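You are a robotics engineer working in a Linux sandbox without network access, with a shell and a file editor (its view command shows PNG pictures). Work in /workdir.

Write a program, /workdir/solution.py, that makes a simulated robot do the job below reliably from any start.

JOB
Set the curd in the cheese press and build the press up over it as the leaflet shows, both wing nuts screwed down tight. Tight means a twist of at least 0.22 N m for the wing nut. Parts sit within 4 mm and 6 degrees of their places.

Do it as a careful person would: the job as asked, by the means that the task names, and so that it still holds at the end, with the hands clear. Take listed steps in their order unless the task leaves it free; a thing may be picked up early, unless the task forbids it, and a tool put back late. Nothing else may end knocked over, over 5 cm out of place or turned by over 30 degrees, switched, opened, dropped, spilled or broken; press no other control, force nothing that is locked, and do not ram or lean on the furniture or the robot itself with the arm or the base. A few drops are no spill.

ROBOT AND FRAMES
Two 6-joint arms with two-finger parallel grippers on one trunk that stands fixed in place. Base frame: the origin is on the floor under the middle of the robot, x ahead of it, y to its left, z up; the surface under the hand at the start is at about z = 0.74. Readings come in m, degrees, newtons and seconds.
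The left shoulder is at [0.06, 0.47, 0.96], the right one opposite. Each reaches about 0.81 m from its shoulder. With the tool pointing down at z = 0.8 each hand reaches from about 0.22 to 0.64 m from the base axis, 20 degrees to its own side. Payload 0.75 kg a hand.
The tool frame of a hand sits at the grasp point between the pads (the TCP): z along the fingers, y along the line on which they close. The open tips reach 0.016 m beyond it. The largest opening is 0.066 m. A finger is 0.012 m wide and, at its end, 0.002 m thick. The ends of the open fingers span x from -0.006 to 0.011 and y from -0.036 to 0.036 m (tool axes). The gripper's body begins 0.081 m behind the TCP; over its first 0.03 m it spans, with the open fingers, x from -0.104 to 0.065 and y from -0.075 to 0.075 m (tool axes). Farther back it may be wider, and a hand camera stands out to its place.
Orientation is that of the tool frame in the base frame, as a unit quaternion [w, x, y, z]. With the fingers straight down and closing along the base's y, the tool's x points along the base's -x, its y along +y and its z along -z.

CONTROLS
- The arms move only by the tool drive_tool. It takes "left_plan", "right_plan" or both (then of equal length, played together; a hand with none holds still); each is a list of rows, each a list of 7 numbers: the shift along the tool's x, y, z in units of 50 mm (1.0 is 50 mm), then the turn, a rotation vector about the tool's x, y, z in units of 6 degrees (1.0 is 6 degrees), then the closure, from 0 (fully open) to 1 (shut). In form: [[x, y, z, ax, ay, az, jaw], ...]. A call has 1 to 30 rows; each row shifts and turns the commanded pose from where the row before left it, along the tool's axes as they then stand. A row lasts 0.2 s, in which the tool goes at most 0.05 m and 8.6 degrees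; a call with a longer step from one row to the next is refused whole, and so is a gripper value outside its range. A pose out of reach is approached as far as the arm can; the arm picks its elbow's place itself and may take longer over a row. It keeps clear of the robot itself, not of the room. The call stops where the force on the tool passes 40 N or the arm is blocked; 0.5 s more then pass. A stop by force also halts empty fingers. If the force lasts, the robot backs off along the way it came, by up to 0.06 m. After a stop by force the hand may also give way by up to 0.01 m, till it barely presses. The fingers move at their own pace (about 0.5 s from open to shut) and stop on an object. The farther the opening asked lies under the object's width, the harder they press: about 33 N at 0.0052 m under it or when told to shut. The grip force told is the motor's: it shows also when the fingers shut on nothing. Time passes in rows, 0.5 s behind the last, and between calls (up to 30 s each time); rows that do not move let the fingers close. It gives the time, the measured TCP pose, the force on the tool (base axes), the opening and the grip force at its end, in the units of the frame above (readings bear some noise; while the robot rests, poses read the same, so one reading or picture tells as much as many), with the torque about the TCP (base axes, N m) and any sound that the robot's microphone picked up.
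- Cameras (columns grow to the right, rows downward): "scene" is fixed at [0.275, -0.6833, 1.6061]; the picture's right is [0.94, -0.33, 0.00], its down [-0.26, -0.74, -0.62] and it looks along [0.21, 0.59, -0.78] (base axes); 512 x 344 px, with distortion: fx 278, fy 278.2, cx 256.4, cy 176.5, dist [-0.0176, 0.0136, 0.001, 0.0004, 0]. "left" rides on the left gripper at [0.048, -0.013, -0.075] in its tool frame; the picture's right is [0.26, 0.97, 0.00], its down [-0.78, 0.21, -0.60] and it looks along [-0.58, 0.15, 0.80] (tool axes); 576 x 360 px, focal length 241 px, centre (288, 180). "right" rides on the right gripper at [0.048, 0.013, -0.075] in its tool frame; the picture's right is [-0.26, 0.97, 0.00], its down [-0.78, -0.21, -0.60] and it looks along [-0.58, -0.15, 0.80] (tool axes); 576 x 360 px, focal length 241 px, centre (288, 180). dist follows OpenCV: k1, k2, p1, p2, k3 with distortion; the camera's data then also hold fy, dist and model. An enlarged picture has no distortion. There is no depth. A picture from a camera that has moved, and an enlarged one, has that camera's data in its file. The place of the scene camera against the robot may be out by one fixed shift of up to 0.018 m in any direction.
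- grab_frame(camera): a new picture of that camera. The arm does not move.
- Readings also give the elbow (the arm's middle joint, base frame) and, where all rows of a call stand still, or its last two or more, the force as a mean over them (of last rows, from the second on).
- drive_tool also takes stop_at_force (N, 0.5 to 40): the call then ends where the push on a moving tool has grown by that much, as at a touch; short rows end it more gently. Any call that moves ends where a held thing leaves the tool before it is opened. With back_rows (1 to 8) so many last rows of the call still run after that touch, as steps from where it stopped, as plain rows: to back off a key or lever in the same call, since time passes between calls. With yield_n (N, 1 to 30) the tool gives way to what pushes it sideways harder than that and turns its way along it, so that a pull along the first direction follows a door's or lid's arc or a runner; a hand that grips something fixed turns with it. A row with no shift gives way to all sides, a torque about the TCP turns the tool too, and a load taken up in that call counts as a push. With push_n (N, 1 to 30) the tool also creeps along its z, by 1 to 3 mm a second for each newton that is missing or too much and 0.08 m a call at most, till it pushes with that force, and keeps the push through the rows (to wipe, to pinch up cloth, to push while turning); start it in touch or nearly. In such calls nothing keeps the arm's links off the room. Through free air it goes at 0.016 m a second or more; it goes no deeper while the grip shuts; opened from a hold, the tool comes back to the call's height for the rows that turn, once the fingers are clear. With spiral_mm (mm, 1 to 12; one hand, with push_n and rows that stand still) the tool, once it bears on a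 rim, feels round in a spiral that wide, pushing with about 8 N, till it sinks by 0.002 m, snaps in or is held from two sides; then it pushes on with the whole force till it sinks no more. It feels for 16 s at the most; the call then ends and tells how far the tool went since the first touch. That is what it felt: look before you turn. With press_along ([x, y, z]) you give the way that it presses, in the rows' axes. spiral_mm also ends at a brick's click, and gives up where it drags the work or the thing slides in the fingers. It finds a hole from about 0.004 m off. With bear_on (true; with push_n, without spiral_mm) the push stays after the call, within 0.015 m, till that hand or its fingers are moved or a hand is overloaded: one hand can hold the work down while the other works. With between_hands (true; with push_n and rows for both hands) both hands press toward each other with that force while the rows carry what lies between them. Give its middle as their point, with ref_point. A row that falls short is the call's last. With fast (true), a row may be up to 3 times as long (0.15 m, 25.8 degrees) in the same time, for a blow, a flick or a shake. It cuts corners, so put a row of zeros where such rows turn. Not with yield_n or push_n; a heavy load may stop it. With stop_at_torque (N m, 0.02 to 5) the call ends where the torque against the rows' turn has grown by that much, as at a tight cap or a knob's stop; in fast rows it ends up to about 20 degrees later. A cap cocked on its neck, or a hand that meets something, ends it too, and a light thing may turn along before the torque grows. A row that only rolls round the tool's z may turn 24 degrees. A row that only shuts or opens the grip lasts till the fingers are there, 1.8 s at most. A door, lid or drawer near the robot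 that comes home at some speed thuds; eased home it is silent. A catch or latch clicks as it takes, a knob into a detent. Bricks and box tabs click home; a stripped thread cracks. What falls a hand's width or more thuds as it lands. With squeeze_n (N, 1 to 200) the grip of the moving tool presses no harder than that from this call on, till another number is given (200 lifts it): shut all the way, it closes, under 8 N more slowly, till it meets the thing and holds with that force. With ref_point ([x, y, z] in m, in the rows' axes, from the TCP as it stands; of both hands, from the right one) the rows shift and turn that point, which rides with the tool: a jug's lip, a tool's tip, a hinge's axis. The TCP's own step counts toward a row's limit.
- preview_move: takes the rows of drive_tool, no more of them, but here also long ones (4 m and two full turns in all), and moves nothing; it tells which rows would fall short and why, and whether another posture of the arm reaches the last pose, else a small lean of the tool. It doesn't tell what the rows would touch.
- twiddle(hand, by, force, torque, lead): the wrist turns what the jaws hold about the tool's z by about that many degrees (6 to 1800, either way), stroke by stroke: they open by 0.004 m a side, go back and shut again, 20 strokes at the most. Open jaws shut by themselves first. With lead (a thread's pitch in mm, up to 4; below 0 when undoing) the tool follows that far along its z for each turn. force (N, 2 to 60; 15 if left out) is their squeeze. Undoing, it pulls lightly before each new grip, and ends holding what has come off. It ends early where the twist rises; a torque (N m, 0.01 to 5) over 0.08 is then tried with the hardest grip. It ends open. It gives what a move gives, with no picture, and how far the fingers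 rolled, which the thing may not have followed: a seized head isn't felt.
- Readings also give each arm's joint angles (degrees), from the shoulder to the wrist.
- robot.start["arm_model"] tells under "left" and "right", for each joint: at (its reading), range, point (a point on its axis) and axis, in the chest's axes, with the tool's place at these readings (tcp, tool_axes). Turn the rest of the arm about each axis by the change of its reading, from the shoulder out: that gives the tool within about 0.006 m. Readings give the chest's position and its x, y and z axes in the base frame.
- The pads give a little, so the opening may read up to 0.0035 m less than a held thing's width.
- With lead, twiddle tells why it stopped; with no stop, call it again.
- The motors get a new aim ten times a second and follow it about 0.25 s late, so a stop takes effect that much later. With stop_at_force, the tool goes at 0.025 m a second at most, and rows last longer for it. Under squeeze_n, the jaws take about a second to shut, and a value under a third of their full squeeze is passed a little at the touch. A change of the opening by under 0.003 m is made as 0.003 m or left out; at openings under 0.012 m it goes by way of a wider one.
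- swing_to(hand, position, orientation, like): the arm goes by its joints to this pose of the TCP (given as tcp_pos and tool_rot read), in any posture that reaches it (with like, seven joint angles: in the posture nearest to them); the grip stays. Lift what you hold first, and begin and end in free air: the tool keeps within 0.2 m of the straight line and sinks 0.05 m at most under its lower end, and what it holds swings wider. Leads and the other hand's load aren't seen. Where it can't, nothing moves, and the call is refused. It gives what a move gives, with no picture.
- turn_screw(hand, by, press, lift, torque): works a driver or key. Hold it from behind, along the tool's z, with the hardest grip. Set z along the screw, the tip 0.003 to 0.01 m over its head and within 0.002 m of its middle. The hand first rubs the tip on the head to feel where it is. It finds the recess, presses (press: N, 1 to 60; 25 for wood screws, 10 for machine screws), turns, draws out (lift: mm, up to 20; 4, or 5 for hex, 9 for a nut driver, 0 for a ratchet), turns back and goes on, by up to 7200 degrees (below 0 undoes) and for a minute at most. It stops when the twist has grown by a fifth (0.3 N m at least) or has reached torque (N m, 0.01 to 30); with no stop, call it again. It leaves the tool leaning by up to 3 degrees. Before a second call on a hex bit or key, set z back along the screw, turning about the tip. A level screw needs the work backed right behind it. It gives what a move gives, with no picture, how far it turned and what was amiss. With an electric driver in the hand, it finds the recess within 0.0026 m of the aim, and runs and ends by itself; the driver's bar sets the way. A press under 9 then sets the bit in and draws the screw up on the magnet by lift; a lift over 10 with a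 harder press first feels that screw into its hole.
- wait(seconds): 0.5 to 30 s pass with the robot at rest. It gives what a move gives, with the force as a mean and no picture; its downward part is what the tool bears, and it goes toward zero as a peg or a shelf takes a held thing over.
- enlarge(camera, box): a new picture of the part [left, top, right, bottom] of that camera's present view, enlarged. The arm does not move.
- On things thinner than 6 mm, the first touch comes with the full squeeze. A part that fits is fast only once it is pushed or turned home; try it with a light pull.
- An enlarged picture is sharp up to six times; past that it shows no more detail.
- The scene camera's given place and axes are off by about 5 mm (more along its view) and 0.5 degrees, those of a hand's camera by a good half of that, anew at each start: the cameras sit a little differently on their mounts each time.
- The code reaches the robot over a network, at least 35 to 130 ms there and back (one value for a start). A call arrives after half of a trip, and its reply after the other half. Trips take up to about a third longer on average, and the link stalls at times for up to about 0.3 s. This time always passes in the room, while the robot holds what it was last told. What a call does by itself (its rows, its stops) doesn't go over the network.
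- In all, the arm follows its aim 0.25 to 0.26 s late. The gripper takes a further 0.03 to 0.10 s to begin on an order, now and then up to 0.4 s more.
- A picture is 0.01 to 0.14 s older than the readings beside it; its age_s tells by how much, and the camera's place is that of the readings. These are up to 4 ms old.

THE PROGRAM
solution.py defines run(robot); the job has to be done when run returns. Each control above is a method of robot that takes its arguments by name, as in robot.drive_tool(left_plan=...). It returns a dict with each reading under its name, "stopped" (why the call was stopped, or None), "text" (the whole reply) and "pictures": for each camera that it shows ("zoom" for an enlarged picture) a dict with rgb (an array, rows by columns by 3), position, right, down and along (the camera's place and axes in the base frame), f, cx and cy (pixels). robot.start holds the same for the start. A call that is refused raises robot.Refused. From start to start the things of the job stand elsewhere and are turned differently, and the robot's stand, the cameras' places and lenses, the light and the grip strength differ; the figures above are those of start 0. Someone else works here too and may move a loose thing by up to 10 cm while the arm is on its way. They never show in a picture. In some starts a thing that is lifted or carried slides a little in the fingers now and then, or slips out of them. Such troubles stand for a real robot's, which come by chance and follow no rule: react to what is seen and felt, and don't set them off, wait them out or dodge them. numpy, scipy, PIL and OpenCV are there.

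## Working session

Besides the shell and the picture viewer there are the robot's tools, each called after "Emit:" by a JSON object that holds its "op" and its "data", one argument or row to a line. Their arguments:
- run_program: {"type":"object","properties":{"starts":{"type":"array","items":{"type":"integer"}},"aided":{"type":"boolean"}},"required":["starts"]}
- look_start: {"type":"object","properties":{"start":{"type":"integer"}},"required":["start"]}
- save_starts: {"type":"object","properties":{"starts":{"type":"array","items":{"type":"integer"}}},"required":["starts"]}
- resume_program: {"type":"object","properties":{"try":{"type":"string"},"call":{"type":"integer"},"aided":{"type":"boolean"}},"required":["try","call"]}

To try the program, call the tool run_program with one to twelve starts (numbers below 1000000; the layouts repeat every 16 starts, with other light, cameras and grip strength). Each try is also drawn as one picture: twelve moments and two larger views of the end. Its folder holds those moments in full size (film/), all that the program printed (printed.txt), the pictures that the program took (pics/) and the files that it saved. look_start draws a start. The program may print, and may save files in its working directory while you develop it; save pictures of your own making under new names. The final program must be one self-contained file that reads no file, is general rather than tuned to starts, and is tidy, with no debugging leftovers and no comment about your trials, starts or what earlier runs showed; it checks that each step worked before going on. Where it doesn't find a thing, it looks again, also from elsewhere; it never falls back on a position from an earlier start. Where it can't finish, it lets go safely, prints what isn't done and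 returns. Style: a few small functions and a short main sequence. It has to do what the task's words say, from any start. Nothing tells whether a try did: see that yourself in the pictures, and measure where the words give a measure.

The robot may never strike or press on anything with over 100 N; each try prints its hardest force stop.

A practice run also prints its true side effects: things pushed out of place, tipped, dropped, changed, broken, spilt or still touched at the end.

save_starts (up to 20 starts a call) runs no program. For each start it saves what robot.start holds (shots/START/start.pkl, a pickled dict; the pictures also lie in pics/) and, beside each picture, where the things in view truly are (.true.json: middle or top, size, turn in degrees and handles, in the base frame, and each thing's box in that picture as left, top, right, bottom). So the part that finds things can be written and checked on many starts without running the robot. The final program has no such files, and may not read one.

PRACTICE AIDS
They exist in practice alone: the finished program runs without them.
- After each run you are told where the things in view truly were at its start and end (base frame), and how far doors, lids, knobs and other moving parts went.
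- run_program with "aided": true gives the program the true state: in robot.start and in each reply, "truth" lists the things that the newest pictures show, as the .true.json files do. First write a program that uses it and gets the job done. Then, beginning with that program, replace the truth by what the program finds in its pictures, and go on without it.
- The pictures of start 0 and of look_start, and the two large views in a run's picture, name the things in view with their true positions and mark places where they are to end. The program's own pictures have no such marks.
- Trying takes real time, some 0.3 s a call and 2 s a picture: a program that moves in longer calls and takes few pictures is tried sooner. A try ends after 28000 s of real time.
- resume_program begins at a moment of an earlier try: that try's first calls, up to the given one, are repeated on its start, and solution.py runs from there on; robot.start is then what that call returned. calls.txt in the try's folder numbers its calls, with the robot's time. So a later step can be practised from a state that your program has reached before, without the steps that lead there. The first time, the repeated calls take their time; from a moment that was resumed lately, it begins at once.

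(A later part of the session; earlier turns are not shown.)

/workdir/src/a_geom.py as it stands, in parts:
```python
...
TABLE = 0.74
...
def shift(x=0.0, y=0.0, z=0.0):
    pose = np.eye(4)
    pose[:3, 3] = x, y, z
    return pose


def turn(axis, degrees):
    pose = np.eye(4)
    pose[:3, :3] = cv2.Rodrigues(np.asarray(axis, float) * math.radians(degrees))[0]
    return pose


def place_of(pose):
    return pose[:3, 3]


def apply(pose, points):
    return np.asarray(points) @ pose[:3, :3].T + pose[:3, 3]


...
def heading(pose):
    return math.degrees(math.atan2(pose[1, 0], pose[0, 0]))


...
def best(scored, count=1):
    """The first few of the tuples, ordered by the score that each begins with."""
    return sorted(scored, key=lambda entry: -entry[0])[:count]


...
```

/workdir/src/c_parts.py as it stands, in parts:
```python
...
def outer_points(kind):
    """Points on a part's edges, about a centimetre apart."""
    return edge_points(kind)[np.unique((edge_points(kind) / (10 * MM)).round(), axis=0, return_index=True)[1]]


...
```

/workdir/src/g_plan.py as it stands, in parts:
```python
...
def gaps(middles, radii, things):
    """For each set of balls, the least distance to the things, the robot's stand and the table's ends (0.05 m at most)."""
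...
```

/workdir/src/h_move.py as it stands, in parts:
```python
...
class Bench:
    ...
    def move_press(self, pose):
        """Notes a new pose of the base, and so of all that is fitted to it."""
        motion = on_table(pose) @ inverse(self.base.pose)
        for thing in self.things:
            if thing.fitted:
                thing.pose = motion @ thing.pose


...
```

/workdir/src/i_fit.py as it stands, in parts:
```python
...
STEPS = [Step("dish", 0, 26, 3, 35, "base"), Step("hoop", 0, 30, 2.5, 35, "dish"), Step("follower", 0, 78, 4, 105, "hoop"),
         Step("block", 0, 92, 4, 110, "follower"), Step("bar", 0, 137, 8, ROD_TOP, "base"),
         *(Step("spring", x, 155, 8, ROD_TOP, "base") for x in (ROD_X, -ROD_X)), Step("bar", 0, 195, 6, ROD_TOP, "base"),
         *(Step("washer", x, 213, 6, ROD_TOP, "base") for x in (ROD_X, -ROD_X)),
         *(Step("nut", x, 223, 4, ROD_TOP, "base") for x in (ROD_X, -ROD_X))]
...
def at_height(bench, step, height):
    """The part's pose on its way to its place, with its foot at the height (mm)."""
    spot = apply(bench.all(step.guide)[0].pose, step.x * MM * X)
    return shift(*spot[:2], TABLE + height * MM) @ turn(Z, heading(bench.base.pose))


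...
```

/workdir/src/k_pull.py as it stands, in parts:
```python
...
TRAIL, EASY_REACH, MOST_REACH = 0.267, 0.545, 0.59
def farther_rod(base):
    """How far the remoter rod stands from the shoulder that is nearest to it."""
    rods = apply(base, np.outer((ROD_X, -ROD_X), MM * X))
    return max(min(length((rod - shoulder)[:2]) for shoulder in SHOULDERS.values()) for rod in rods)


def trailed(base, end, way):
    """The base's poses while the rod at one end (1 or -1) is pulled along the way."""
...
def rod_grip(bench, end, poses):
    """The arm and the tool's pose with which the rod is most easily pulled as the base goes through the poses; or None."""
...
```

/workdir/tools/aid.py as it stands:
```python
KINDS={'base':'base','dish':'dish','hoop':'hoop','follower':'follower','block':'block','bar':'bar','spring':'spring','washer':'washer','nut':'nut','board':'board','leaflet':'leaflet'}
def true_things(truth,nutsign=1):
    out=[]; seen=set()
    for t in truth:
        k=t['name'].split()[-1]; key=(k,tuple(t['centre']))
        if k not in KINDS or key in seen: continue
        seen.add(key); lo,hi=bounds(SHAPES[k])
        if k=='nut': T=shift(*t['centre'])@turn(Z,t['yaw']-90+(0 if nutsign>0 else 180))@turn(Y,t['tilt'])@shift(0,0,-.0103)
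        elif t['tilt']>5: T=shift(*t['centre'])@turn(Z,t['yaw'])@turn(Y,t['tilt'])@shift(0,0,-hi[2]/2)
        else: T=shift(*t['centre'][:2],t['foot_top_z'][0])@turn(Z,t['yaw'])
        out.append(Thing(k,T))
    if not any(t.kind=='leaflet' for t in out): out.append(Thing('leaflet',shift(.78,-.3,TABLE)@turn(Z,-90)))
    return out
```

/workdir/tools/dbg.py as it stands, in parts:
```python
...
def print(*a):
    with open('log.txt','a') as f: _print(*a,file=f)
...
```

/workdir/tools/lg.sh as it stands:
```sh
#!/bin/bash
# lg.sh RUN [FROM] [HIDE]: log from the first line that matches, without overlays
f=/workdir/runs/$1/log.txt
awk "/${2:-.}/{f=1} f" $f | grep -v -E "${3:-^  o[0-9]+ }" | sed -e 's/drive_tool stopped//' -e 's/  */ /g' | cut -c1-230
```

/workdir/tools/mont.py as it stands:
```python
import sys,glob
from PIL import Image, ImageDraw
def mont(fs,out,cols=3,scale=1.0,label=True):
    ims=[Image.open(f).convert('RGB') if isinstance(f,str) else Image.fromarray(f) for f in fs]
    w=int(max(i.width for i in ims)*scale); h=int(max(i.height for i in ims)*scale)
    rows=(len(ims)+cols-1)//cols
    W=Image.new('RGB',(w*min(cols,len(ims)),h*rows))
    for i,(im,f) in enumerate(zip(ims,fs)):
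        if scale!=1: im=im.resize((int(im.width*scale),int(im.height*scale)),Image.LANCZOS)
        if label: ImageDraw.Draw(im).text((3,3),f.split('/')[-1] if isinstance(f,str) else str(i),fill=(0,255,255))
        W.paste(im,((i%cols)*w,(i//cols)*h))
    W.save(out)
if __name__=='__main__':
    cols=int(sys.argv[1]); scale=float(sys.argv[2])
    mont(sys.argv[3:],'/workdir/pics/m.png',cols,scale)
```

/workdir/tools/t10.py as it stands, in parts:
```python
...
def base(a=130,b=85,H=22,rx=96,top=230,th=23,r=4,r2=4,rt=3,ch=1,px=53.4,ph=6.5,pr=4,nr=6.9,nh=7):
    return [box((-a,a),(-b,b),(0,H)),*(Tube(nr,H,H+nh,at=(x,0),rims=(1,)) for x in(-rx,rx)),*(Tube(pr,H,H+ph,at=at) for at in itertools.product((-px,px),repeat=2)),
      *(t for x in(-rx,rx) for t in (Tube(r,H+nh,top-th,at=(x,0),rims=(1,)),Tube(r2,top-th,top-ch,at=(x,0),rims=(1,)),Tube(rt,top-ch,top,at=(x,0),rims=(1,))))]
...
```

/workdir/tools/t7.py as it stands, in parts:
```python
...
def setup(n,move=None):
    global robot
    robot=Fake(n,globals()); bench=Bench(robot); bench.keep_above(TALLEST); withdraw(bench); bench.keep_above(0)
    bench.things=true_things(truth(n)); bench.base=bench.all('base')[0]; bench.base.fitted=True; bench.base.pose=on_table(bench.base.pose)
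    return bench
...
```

```bash
cd /workdir && cat > /tmp/d.py <<'EOF'
import sys; sys.path.insert(0,'/workdir/tools')
from t7 import *
import t7
t7.line=''; bench=setup(14)
for step in STEPS[:4]:
    c=[u for u in bench.things if u.kind==step.kind and not u.fitted]; c[0].fitted=True; c[0].pose=at_height(bench,step,step.foot)
for B in(bench.base.pose,shift(.421,.239,TABLE)@turn(Z,-58)):
    bench.move_press(B)
    def awkward(base): return abs(base[1, 3]) + 10 * max(farther_rod(base) - EASY_REACH + 0.02, 0)
    loose, pulls = [thing for thing in bench.things if not thing.fitted], []
    plate = outer_points("base")[outer_points("base")[:, 2] < 0.03]
    for end, compass, far in itertools.product((1, -1), range(0, 360, 10), np.arange(0.03, 0.3, 0.015)):
        way = apply(turn(Z, compass), far * X); poses = trailed(bench.base.pose, end, way); gain = awkward(bench.base.pose) - awkward(poses[-1]) - 0.3 * far
        if farther_rod(poses[-1]) < EASY_REACH and gain > 0.04: pulls.append((gain, end, way, poses))
    print(len(pulls))
    for g, end, way, poses in best(pulls, 60)[::3]:
        gap = gaps(np.array([apply(pose, plate) for pose in poses]), 0, loose); r=rod_grip(bench, end, poses[::3])
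        print('%.2f'%g,end,way,place_of(poses[-1]),round(heading(poses[-1])),'gap %.3f'%gap.min(),r and r[0].side)
EOF
OMP_NUM_THREADS=1 python3 /tmp/d.py
```

```text
307
1.48 1 [-0.1559 -0.09    0.    ] [ 0.3382 -0.0074  0.74  ] -53 gap -0.008 right
1.47 1 [-0.1832 -0.0667  0.    ] [0.3096 0.015  0.74  ] -52 gap -0.016 right
1.47 1 [-0.1691 -0.0616  0.    ] [0.3197 0.0168 0.74  ] -49 gap -0.008 right
1.47 1 [-0.2255 -0.0821  0.    ] [0.2808 0.0084 0.74  ] -61 gap -0.034 right
1.46 1 [-0.1379 -0.1157  0.    ] [ 0.3593 -0.0308  0.74  ] -55 gap -0.008 right
1.45 -1 [-0.2364 -0.0417  0.    ] [0.2293 0.0207 0.74  ] -2 gap -0.082 None
1.45 -1 [-0.2511 -0.0443  0.    ] [0.2145 0.0191 0.74  ] -1 gap -0.092 None
1.45 -1 [-0.2659 -0.0469  0.    ] [0.1998 0.0174 0.74  ] -1 gap -0.092 None
1.44 -1 [-0.2954 -0.0521  0.    ] [0.1702 0.014  0.74  ] 0 gap -0.092 None
1.44 1 [-0.1609 -0.135   0.    ] [ 0.3454 -0.0445  0.74  ] -61 gap -0.008 right
1.44 1 [-0.2216 -0.0391  0.    ] [0.2706 0.042  0.74  ] -51 gap -0.055 right
1.43 -1 [-0.2819 -0.1026  0.    ] [ 0.1831 -0.026   0.74  ] 7 gap -0.092 None
1.43 1 [-0.1724 -0.1446  0.    ] [ 0.3386 -0.0517  0.74  ] -65 gap -0.008 right
1.42 -1 [-0.2208 -0.1275  0.    ] [ 0.2434 -0.0454  0.74  ] 10 gap -0.077 None
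1.42 1 [-0.2807 -0.0495  0.    ] [0.2289 0.0427 0.74  ] -64 gap -0.083 None
1.41 1 [-0.1839 -0.1543  0.    ] [ 0.3318 -0.0593  0.74  ] -68 gap -0.008 right
1.41 -1 [-0.192   0.0339  0.    ] [0.2708 0.0764 0.74  ] -14 gap -0.054 None
1.41 -1 [-0.285  0.     0.   ] [0.1801 0.0547 0.74  ] -7 gap -0.092 None
1.40 -1 [-0.2468 -0.1425  0.    ] [ 0.2168 -0.0572  0.74  ] 12 gap -0.092 None
1.40 -1 [-0.1773  0.0313  0.    ] [0.2855 0.0734 0.74  ] -14 gap -0.039 None
42
0.16 1 [-0.0923 -0.2537  0.    ] [ 0.3781 -0.0002  0.74  ] -89 gap -0.003 None
0.15 1 [-0.1425 -0.2468  0.    ] [0.339  0.0062 0.74  ] -96 gap -0.003 None
0.14 1 [-0.0975 -0.2678  0.    ] [ 0.3747 -0.0143  0.74  ] -90 gap -0.003 None
0.13 1 [-0.1275 -0.2208  0.    ] [0.3497 0.0325 0.74  ] -93 gap -0.001 None
0.12 1 [-0.1026 -0.2819  0.    ] [ 0.3712 -0.0284  0.74  ] -91 gap -0.005 None
0.11 1 [-0.1639 -0.1953  0.    ] [0.3212 0.0573 0.74  ] -98 gap -0.001 None
0.09 1 [-0.2298 -0.1928  0.    ] [0.2708 0.0562 0.74  ] -108 gap -0.027 None
0.08 1 [-0.2068 -0.1736  0.    ] [0.2883 0.0771 0.74  ] -104 gap -0.004 None
0.06 1 [-0.1724 -0.1446  0.    ] [0.3134 0.1079 0.74  ] -98 gap -0.001 None
0.06 -1 [-0.1928 -0.2298  0.    ] [0.2731 0.0926 0.74  ] 1 gap -0.037 None
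0.05 1 [-0.2598 -0.15    0.    ] [0.2478 0.0966 0.74  ] -112 gap -0.058 None
0.05 -1 [-0.1639 -0.1953  0.    ] [0.3015 0.1147 0.74  ] -6 gap -0.015 None
0.04 1 [-0.2338 -0.135   0.    ] [0.2676 0.1138 0.74  ] -108 gap -0.032 None
0.04 1 [-0.1264 -0.1061  0.    ] [0.3445 0.1475 0.74  ] -90 gap -0.001 None
```

Emit:
{"op": "resume_program", "data": {
  "try": "028_start1",
  "call": 968,
  "aided": true
}}

```text
start 1: the program ran to its end; ended at 6958 s after 3684 calls; force stops 0; side effects: none; picture: runs/030_start1/film.png
truly, at the start (base frame, m): press base middle [0.392, -0.069, 0.857], turned -86.0 degrees; whey dish middle [0.271, 0.181, 0.752], turned -89.0 degrees; curd hoop middle [0.587, 0.068, 0.777], turned 99.0 degrees; round follower middle [0.373, 0.335, 0.756], turned -43.0 degrees; pusher block middle [0.231, 0.355, 0.762], turned -173.0 degrees; cross bar middle [0.224, -0.275, 0.749], turned -93.0 degrees; coil spring middle [0.541, -0.06, 0.76], turned -9.0 degrees; coil spring middle [0.524, -0.023, 0.76], turned 0.0 degrees; cross bar middle [0.284, -0.36, 0.749], turned -89.0 degrees; brass washer middle [0.449, -0.36, 0.757], turned -84.0 degrees; brass washer middle [0.454, -0.415, 0.757], turned -84.0 degrees; wing nut middle [0.42, -0.496, 0.748], turned -109.0 degrees; wing nut middle [0.381, -0.299, 0.756], turned 10.0 degrees; press parts board middle [0.422, -0.343, 0.751], turned -84.0 degrees; leaflet middle [0.69, -0.277, 0.873], turned -87.0 degrees
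truly, at the end (base frame, m): press base middle [0.391, -0.069, 0.857], turned -87.0 degrees; whey dish middle [0.392, -0.07, 0.778], turned 35.0 degrees; curd hoop middle [0.393, -0.071, 0.807], turned 133.0 degrees; round follower middle [0.393, -0.072, 0.834], turned 170.0 degrees; pusher block middle [0.394, -0.073, 0.854], turned -83.0 degrees; cross bar middle [0.39, -0.069, 0.944], turned -87.0 degrees; coil spring middle [0.386, 0.026, 0.911], turned -4.0 degrees; coil spring middle [0.395, -0.164, 0.92], turned -30.0 degrees; cross bar middle [0.391, -0.069, 0.886], turned -88.0 degrees; brass washer middle [0.386, 0.027, 0.95], turned 167.0 degrees; brass washer middle [0.395, -0.164, 0.959], turned 143.0 degrees; wing nut middle [0.395, -0.164, 0.971], turned 143.0 degrees; wing nut middle [0.386, 0.026, 0.962], turned -104.0 degrees
```

```bash
cd /workdir; tools/lg.sh 030_start1 | head -150; tools/lg.sh 030_start1 | wc -l
```

```text
PLAN nut [ 426. -499. 15.] tilt 91 yaw 68 right lean 80 [12. 0. 14.] final call 968
TROUBLE the nut was missed by the fingers call 984 in ['persist', 'fit_part', 'take', 'lost']
 examined base True [388. -68. 0.] tilt 0 yaw 94 moved [-0. 0. -0.] call 989
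 examined nut True [ 436. -494. 9.] tilt 91 yaw -134 moved [-0. -0. 1.] call 997
SURVEY errors leaflet ?, board ?, nut 15 call 997 t 1231
PLAN nut [ 436. -494. 9.] tilt 91 yaw -134 right lean 90 [12. 0. 12.] final call 997
 mouth [ 0.5 -0.07 -0.2 ] q [ 16. 48. 76. 80. 106. 56.]
 sink 232.0 [ 0.83 0.95 1.65 1. -0.05] F [-2.7 -1.3 8.9] m 0.50 o13 call 1019
 sink 226.7 [ 0.32 1.19 0.07 0.03 -0.16] F [ 0.1 -1.2 2.4] m 0.56 o14 call 1022
 sighted nut foot 223.5 [-95.4 -0.3 223.4] tilt 0.6 o18
 TRUTH [0.392, -0.069] -86.0 washer[94, -1, 213]/0 nut[94, -1, 223]/0 nut[-95, 0, 223]/0 t 1288
 sighted nut foot 223.1 [ 94.4 1.4 223.1] tilt 0.1 o22
 stroke left 4 from z 223.6 yaw 79 False F [-3.6 5.6 -2.6] call 1048
 stroke left 4 from z 223.7 yaw 144 False F [-2.7 5. -3.2] call 1057
 stroke left 4 from z 224.3 yaw 144 False F [ 0.4 -2.4 -0.9] call 1065
 stroke left 4 from z 224.1 yaw 144 False F [-6.2 9.6 -5.1] call 1073
 stroke left 4 from z 224.0 yaw 148 False F [ 1.4 -1.7 -0.2] call 1081
 stroke left 4 from z 223.5 yaw 149 False F [-4.3 6.2 -3.1] call 1089
 stroke left 4 from z 223.1 yaw 146 False F [ 2.5 -3.4 -1.3] call 1098
 stroke left 4 from z 222.5 yaw 148 False F [-2. 5.4 -2.7] call 1107
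 stroke left 4 from z 222.0 yaw 147 False F [-4.2 6.3 -4. ] call 1115
 stroke left 4 from z 221.4 yaw 150 False F [ 0.7 -1.3 0.8] call 1123
 stroke left 4 from z 221.0 yaw 147 False F [-1.8 2.5 -1.6] call 1131
 stroke left 4 from z 220.4 yaw 148 False F [-0.1 1.2 -1.1] call 1139
 stroke left 4 from z 220.0 yaw 148 False F [ 2.4 -2.8 -0.4] call 1147
 stroke left 4 from z 219.4 yaw 148 False F [ 3.1 -4.1 3. ] call 1157
 stroke left 4 from z 218.8 yaw 144 False F [ 5.8 -7.8 2.3] call 1165
 stroke left 4 from z 217.9 yaw 149 False F [-6.3 8.6 -4.4] call 1173
 stroke left 4 from z 217.5 yaw 146 False F [-6.6 7.5 -4. ] call 1185
 stroke left 4 from z 217.2 yaw 150 False F [-5.9 9.9 -3.5] call 1193
 STOPPED call 1198 stopped in row 20 (left hand): the torque grew by the amount asked; the commanded pose is 
 twist True [ 0.1 -0.19 0.98] went 0.4
 stroke left 4 from z 216.7 yaw 150 True F [ 9.6 -14.4 3.4] call 1202
 sighted nut foot 224.9 [-94.6 0.7 224.6] tilt 1.8 o46
 stroke right 0 from z 224.7 yaw -57 False F [1.3 2.3 0.5] call 1222
 stroke right 0 from z 225.0 yaw -120 False F [1.5 1.6 0.7] call 1230
 stroke right 0 from z 225.5 yaw -120 False F [1.3 0.9 1.2] call 1238
 stroke right 0 from z 225.5 yaw -120 False F [-5.6 -4.3 -2.9] call 1246
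 stroke right 0 from z 225.8 yaw -122 False F [3.3 4.2 0.9] call 1254
 stroke right 0 from z 225.9 yaw -120 False F [ 0.1 -0.1 -1. ] call 1264
 stroke right 0 from z 226.0 yaw -118 False F [ 3.1 1.2 -0.7] call 1272
 stroke right 0 from z 226.4 yaw -120 False F [6.7 4.7 2.5] call 1280
 stroke right 0 from z 226.6 yaw -121 False F [2.5 3.2 1.1] call 1288
 stroke right 0 from z 226.8 yaw -120 False F [3.2 3.3 1.6] call 1296
 stroke right 0 from z 226.8 yaw -125 False F [ 1.2 2. -0.3] call 1304
 stroke right 0 from z 227.2 yaw -119 False F [ 3.2 2.6 -0.2] call 1312
 stroke right 0 from z 227.2 yaw -116 False F [2.1 1.4 0.2] call 1320
 stroke right 0 from z 227.2 yaw -122 False F [5.9 6.1 1.7] call 1328
 stroke right 0 from z 227.1 yaw -116 False F [-1.3 -2.1 -2. ] call 1337
 stroke right 0 from z 227.0 yaw -121 False F [2.8 3.2 0.6] call 1347
 stroke right 0 from z 227.2 yaw -120 False F [5.1 4.2 1.3] call 1355
 stroke right 0 from z 226.9 yaw -114 False F [5.8 5.2 1.2] call 1364
 stroke right 0 from z 227.1 yaw -120 False F [7.8 7.7 1.6] call 1372
 stroke right 0 from z 227.1 yaw -118 False F [-0.6 -0.9 -1.3] call 1380
 stroke right 0 from z 227.1 yaw -122 False F [6.9 5.7 2.6] call 1388
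 stroke right 0 from z 227.2 yaw -120 False F [1.5 1.4 0.9] call 1396
 stroke right 0 from z 226.9 yaw -113 False F [ 0.1 -0.4 -0.6] call 1405
 stroke right 0 from z 226.8 yaw -116 False F [ 4.6 3. -0.3] call 1413
 stroke right 0 from z 227.3 yaw -121 False F [3.8 3.3 1.2] call 1422
 stroke right 0 from z 227.2 yaw -117 False F [-5.9 -4.7 -3.1] call 1431
 stroke right 0 from z 227.2 yaw -123 False F [ 2.2 2.1 -0.5] call 1439
 stroke right 0 from z 227.2 yaw -123 False F [ 2. 1.8 -0.9] call 1447
 stroke right 0 from z 227.4 yaw -119 False F [-3. -1.7 -2.6] call 1456
 stroke right 0 from z 227.3 yaw -122 False F [ 3. 2.4 -1.3] call 1464
TROUBLE a nut did not go down tight call 1465 in ['run', 'persist', 'screw_down']
 examined base True [389. -68. -0.] tilt 0 yaw 94 moved [ 0. 0. -0.] call 1471
SURVEY errors leaflet 28, board 1 call 1471 t 4240
 sighted nut foot 225.5 [-95.1 0.8 225.1] tilt 2.1 o83
 stroke right 0 from z 225.9 yaw -118 False F [ 2.1 1.2 -0.7] call 1487
 stroke right 0 from z 225.7 yaw -126 False F [4.9 4.8 1.3] call 1495
 stroke right 0 from z 225.7 yaw -119 False F [-1.3 -0.8 -0.9] call 1503
 stroke right 0 from z 225.9 yaw -120 False F [-0.9 -1.5 -1.6] call 1511
 stroke right 0 from z 226.3 yaw -120 False F [2.9 2.6 2. ] call 1519
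 stroke right 0 from z 226.7 yaw -120 False F [-4.8 -3.3 -3. ] call 1528
 stroke right 0 from z 226.9 yaw -119 False F [6.7 5.4 1.1] call 1536
 stroke right 0 from z 226.9 yaw -116 False F [4.1 5.2 0.6] call 1546
 stroke right 0 from z 227.1 yaw -120 False F [4.6 5.2 2. ] call 1554
 stroke right 0 from z 227.0 yaw -121 False F [-2. -1.8 -2.1] call 1562
 stroke right 0 from z 227.2 yaw -123 False F [2.5 3. 1.1] call 1570
 stroke right 0 from z 227.5 yaw -120 False F [2.4 3.1 1. ] call 1578
 stroke right 0 from z 227.5 yaw -119 False F [1. 2.6 0.6] call 1586
 stroke right 0 from z 227.4 yaw -118 False F [5.9 4.8 1.2] call 1594
 stroke right 0 from z 227.6 yaw -121 False F [-0.9 -0.8 -0.3] call 1602
 stroke right 0 from z 227.1 yaw -114 False F [-1.8 -1.4 -2. ] call 1612
 stroke right 0 from z 227.2 yaw -117 False F [4.4 4.9 0.1] call 1620
 stroke right 0 from z 227.3 yaw -112 False F [1.4 1.8 0.4] call 1628
 stroke right 0 from z 227.2 yaw -118 False F [5.8 6. 1. ] call 1636
 stroke right 0 from z 226.6 yaw -112 False F [ 0.4 0.5 -1.1] call 1644
 STOPPED call 1649 stopped in row 11 (right hand): the torque grew by the amount asked; the commanded pose is
 twist False [ 0.05 -0.36 0.4 ] went 3.4
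 stroke right 0 from z 226.0 yaw -111 False F [-8. -7.2 -3.3] call 1659
 STOPPED call 1664 stopped in row 10 (right hand): the torque grew by the amount asked; the commanded pose is
 twist False [-0.13 0.04 0.38] went 4.5
 STOPPED call 1673 stopped in row 2 (right hand): the held thing left the tool; the commanded pose is now the
 stroke right 0 from z 224.2 yaw 65 False F [1. 1.5 0.4] call 1674
 STOPPED call 1680 stopped in row 10 (right hand): the torque grew by the amount asked; the commanded pose is
 twist False [ 0.07 -0.15 0.37] went 7.5
 STOPPED call 1689 stopped in row 2 (right hand): the held thing left the tool; the commanded pose is now the
 stroke right 0 from z 224.3 yaw 60 False F [1.3 0.6 0.2] call 1690
 STOPPED call 1695 stopped in row 11 (right hand): the torque grew by the amount asked; the commanded pose is
 twist False [ 0.12 -0.02 0.39] went 5.5
 STOPPED call 1704 stopped in row 2 (right hand): the held thing left the tool; the commanded pose is now the
 stroke right 0 from z 225.0 yaw 53 False F [-3.5 -3.5 -1.5] call 1705
 STOPPED call 1710 stopped in row 11 (right hand): the torque grew by the amount asked; the commanded pose is
 twist False [ 0.12 -0.15 0.4 ] went 5.4
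 STOPPED call 1719 stopped in row 2 (right hand): the held thing left the tool; the commanded pose is now the
 stroke right 0 from z 225.0 yaw 47 False F [-5.4 -4.7 -2.2] call 1720
 STOPPED call 1725 stopped in row 12 (right hand): the torque grew by the amount asked; the commanded pose is
 twist False [0.11 0.2 0.37] went 2.8
 stroke right 0 from z 225.2 yaw 42 False F [ 3. 5.3 -0.3] call 1735
 STOPPED call 1743 stopped in row 18 (right hand): the torque grew by the amount asked; the commanded pose is
 twist False [0.11 0.09 0.38] went 10.7
 stroke right 0 from z 225.0 yaw 38 False F [-1.4 -1.6 0.1] call 1753
 STOPPED call 1759 stopped in row 11 (right hand): the torque grew by the amount asked; the commanded pose is
 twist False [0.15 0.18 0.42] went 8.3
 stroke right 0 from z 225.4 yaw 15 False F [4.1 3.7 0.3] call 1769
 STOPPED call 1774 stopped in row 11 (right hand): the torque grew by the amount asked; the commanded pose is
 twist False [-0.02 0.04 0.4 ] went 4.9
 STOPPED call 1783 stopped in row 2 (right hand): the held thing left the tool; the commanded pose is now the
 stroke right 0 from z 225.4 yaw 7 False F [0.7 1. 0.7] call 1784
 STOPPED call 1789 stopped in row 12 (right hand): the torque grew by the amount asked; the commanded pose is
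 twist False [-0.16 0.03 0.44] went 3.2
 stroke right 0 from z 225.4 yaw 4 False F [6.4 6.1 1.9] call 1799
TROUBLE a nut did not go down tight call 1800 in ['run', 'persist', 'screw_down']
 examined base True [389. -68. 0.] tilt 0 yaw 94 moved [ 0. -0. 0.] call 1806
SURVEY errors leaflet 28, board 1 call 1806 t 5835
 sighted nut foot 222.8 [-94.9 0.1 222.7] tilt 0.7 o120
 STOPPED call 1821 stopped in row 11 (right hand): the torque grew by the amount asked; the commanded pose is
 twist False [-0.08 0.12 0.41] went 6.2
 STOPPED call 1830 stopped in row 2 (right hand): the held thing left the tool; the commanded pose is now the
 stroke right 0 from z 223.5 yaw -1 False F [-2.3 -2.5 -1.5] call 1831
 STOPPED call 1838 stopped in row 13 (right hand): the torque grew by the amount asked; the commanded pose is
 twist False [-0.04 0.19 0.44] went 6.2
 STOPPED call 1847 stopped in row 2 (right hand): the held thing left the tool; the commanded pose is now the
 stroke right 0 from z 224.4 yaw -5 False F [-2.3 -1.9 -1.5] call 1848
 STOPPED call 1854 stopped in row 13 (right hand): the torque grew by the amount asked; the commanded pose is
 twist False [ 0.15 -0.02 0.28] went 3.4
 STOPPED call 1863 stopped in row 2 (right hand): the held thing left the tool; the commanded pose is now the
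 stroke right 0 from z 224.6 yaw -11 False F [ 0.9 -0.1 0. ] call 1864
 STOPPED call 1869 stopped in row 15 (right hand): the torque grew by the amount asked; the commanded pose is
 twist False [ 0.08 -0.12 0.43] went 4.1
 stroke right 0 from z 224.8 yaw -13 False F [ 0.3 1.2 -0.5] call 1879
 STOPPED call 1885 stopped in row 13 (right hand): the torque grew by the amount asked; the commanded pose is
 twist False [-0.11 0.19 0.4 ] went 7.9
 STOPPED call 1894 stopped in row 2 (right hand): the held thing left the tool; the commanded pose is now the
 stroke right 0 from z 224.8 yaw -16 False F [1.3 2.3 0.2] call 1895
 STOPPED call 1900 stopped in row 13 (right hand): the torque grew by the amount asked; the commanded pose is
 twist False [ 0.05 -0.1 0.46] went 4.3
 STOPPED call 1909 stopped in row 2 (right hand): the held thing left the tool; the commanded pose is now the
 stroke right 0 from z 224.8 yaw -23 False F [1. 1.4 1.1] call 1910
832
```

View /workdir/runs/030_start1/film.png

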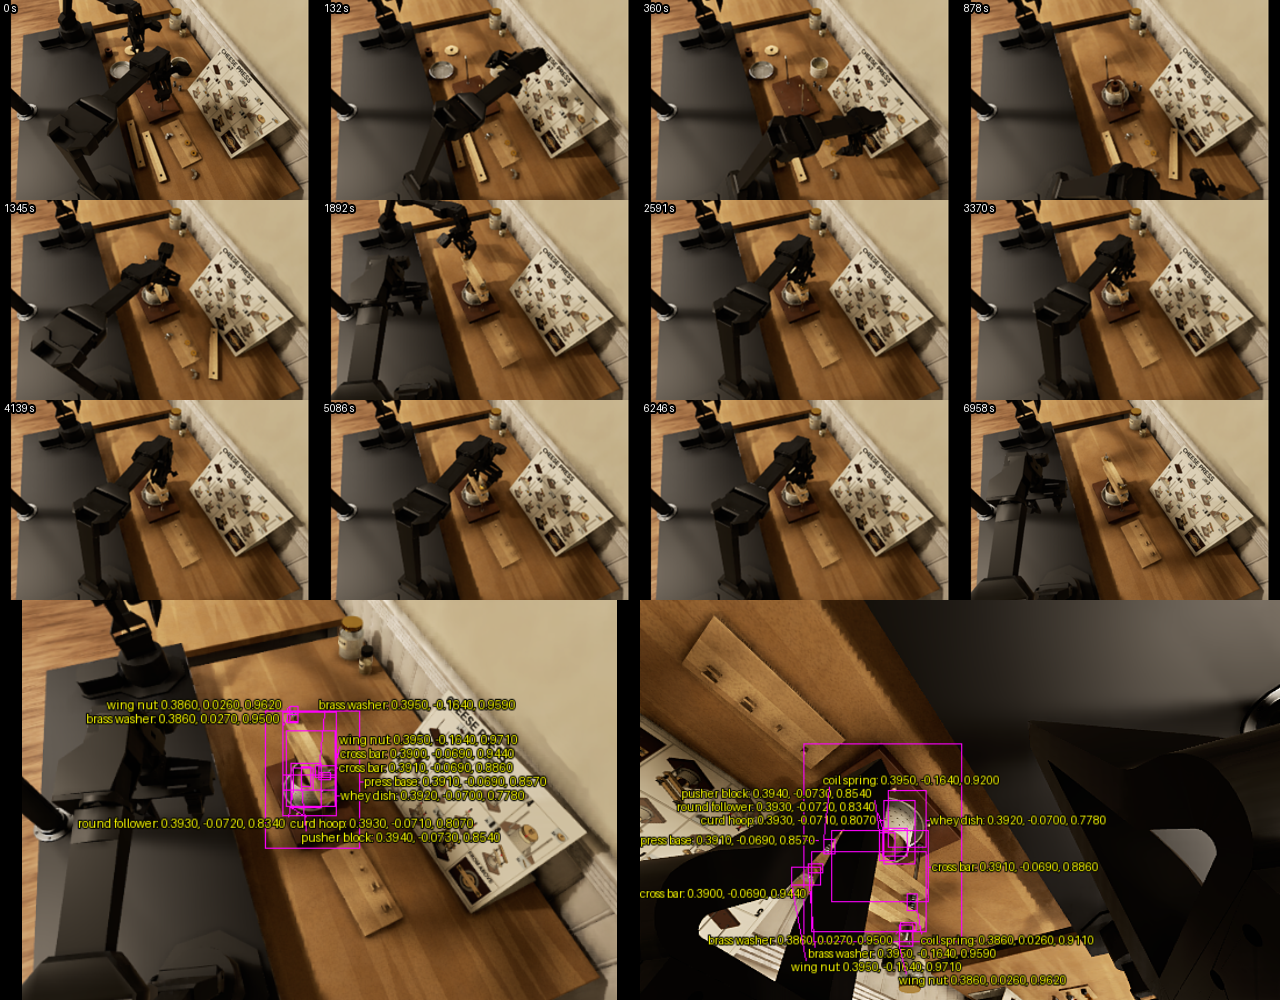

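```bash
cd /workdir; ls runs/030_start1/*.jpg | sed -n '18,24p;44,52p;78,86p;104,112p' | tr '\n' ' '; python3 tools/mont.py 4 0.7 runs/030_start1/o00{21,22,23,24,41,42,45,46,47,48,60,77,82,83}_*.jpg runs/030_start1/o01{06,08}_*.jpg
```

```text
runs/030_start1/o0018_nut.jpg runs/030_start1/o0019_base.jpg runs/030_start1/o0020_base.jpg runs/030_start1/o0021_nut.jpg runs/030_start1/o0022_nut.jpg runs/030_start1/o0023_nut.jpg runs/030_start1/o0024_nut.jpg runs/030_start1/o0044_base.jpg runs/030_start1/o0045_nut.jpg runs/030_start1/o0046_nut.jpg runs/030_start1/o0047_nut.jpg runs/030_start1/o0048_nut.jpg runs/030_start1/o0049_nut.jpg runs/030_start1/o0050_nut.jpg runs/030_start1/o0051_nut.jpg runs/030_start1/o0052_nut.jpg runs/030_start1/o0078_base.jpg runs/030_start1/o0079_base.jpg runs/030_start1/o0080_base.jpg runs/030_start1/o0081_base.jpg runs/030_start1/o0082_nut.jpg runs/030_start1/o0083_nut.jpg runs/030_start1/o0084_nut.jpg runs/030_start1/o0085_nut.jpg runs/030_start1/o0086_nut.jpg runs/030_start1/o0104_nut.jpg runs/030_start1/o0105_nut.jpg runs/030_start1/o0106_nut.jpg runs/030_start1/o0107_nut.jpg runs/030_start1/o0108_nut.jpg runs/030_start1/o0109_nut.jpg runs/030_start1/o0110_nut.jpg runs/030_start1/o0111_nut.jpg runs/030_start1/o0112_nut.jpg 
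```

View /workdir/pics/m.png

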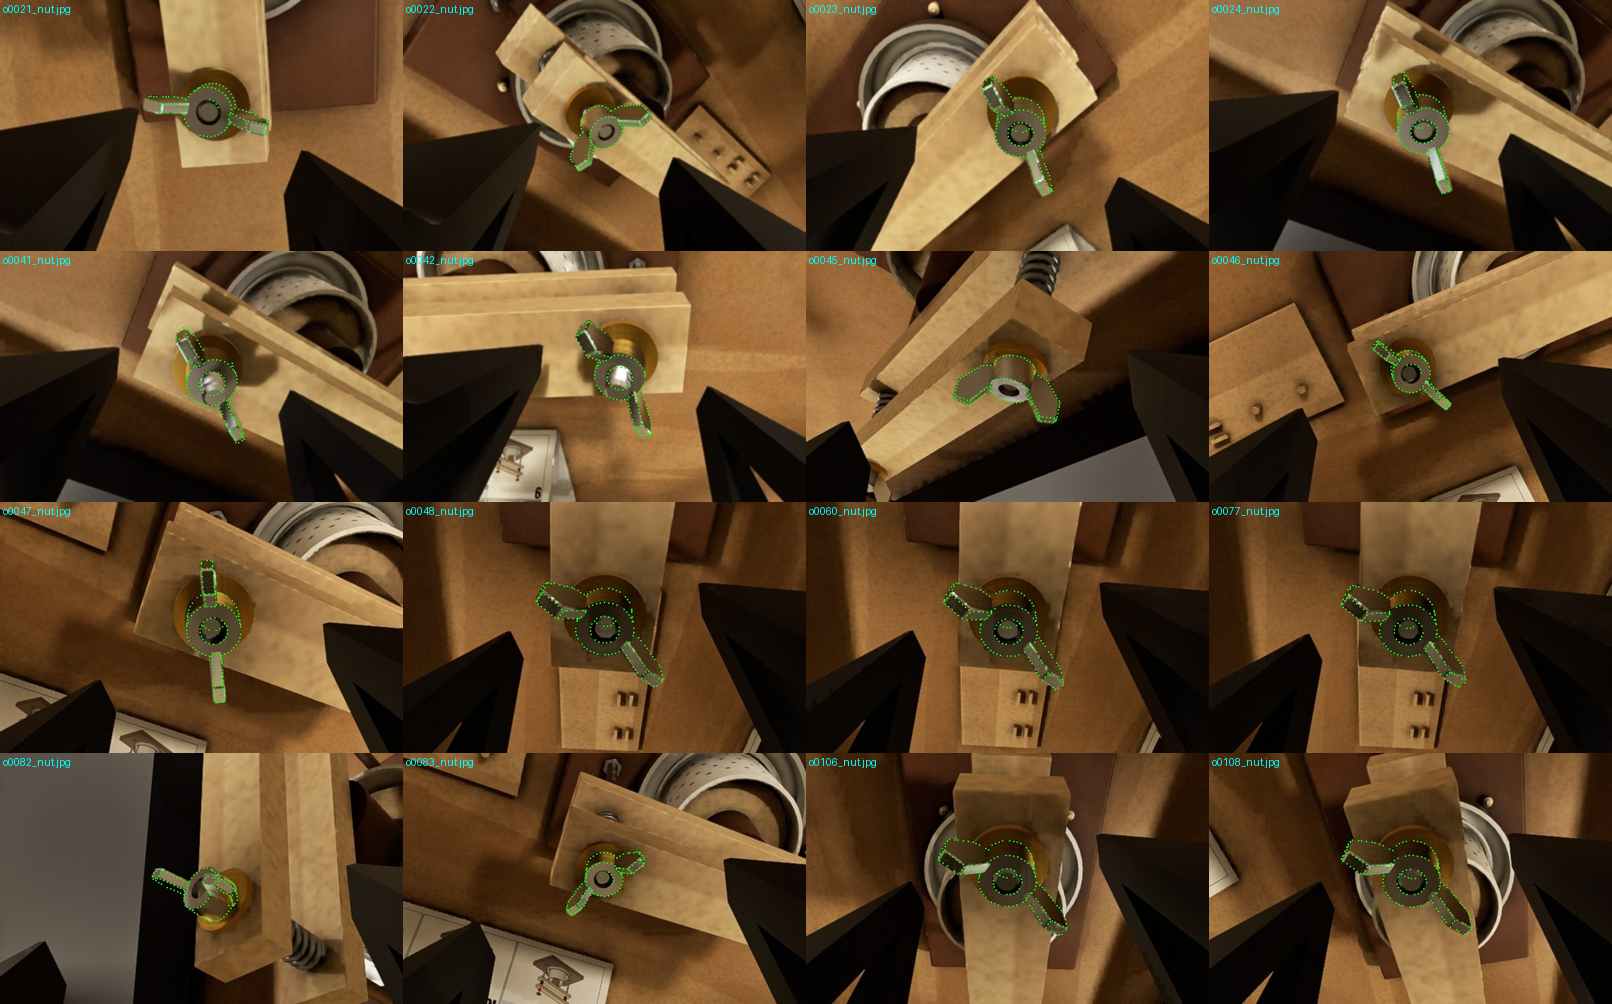

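```bash
cd /workdir; wc -l src/*; ls runs/030_start1 | grep -v '^o' | head -30
```

```text
  178 src/a_geom.py
  165 src/b_view.py
  119 src/c_parts.py
   79 src/c_scan.py
   38 src/d_kin.py
  127 src/e_arm.py
   50 src/f_cal.py
  183 src/g_plan.py
  181 src/h_move.py
  161 src/h_survey.py
  167 src/i_fit.py
   75 src/j_nuts.py
   82 src/k_pull.py
   82 src/z_main.py
 1687 total
calls.txt
ck0968_step0.pkl
ck0968_step1.pkl
ck0968_step10.pkl
ck0968_step11.pkl
ck0968_step2.pkl
ck0968_step3.pkl
ck0968_step4.pkl
ck0968_step5.pkl
ck0968_step6.pkl
ck0968_step7.pkl
ck0968_step8.pkl
ck0968_step9.pkl
ck1016_mouth11.pkl
ck1031_step12.pkl
ck1204_step12.pkl
film
film.png
log.txt
pics
printed.txt
solution.py
```

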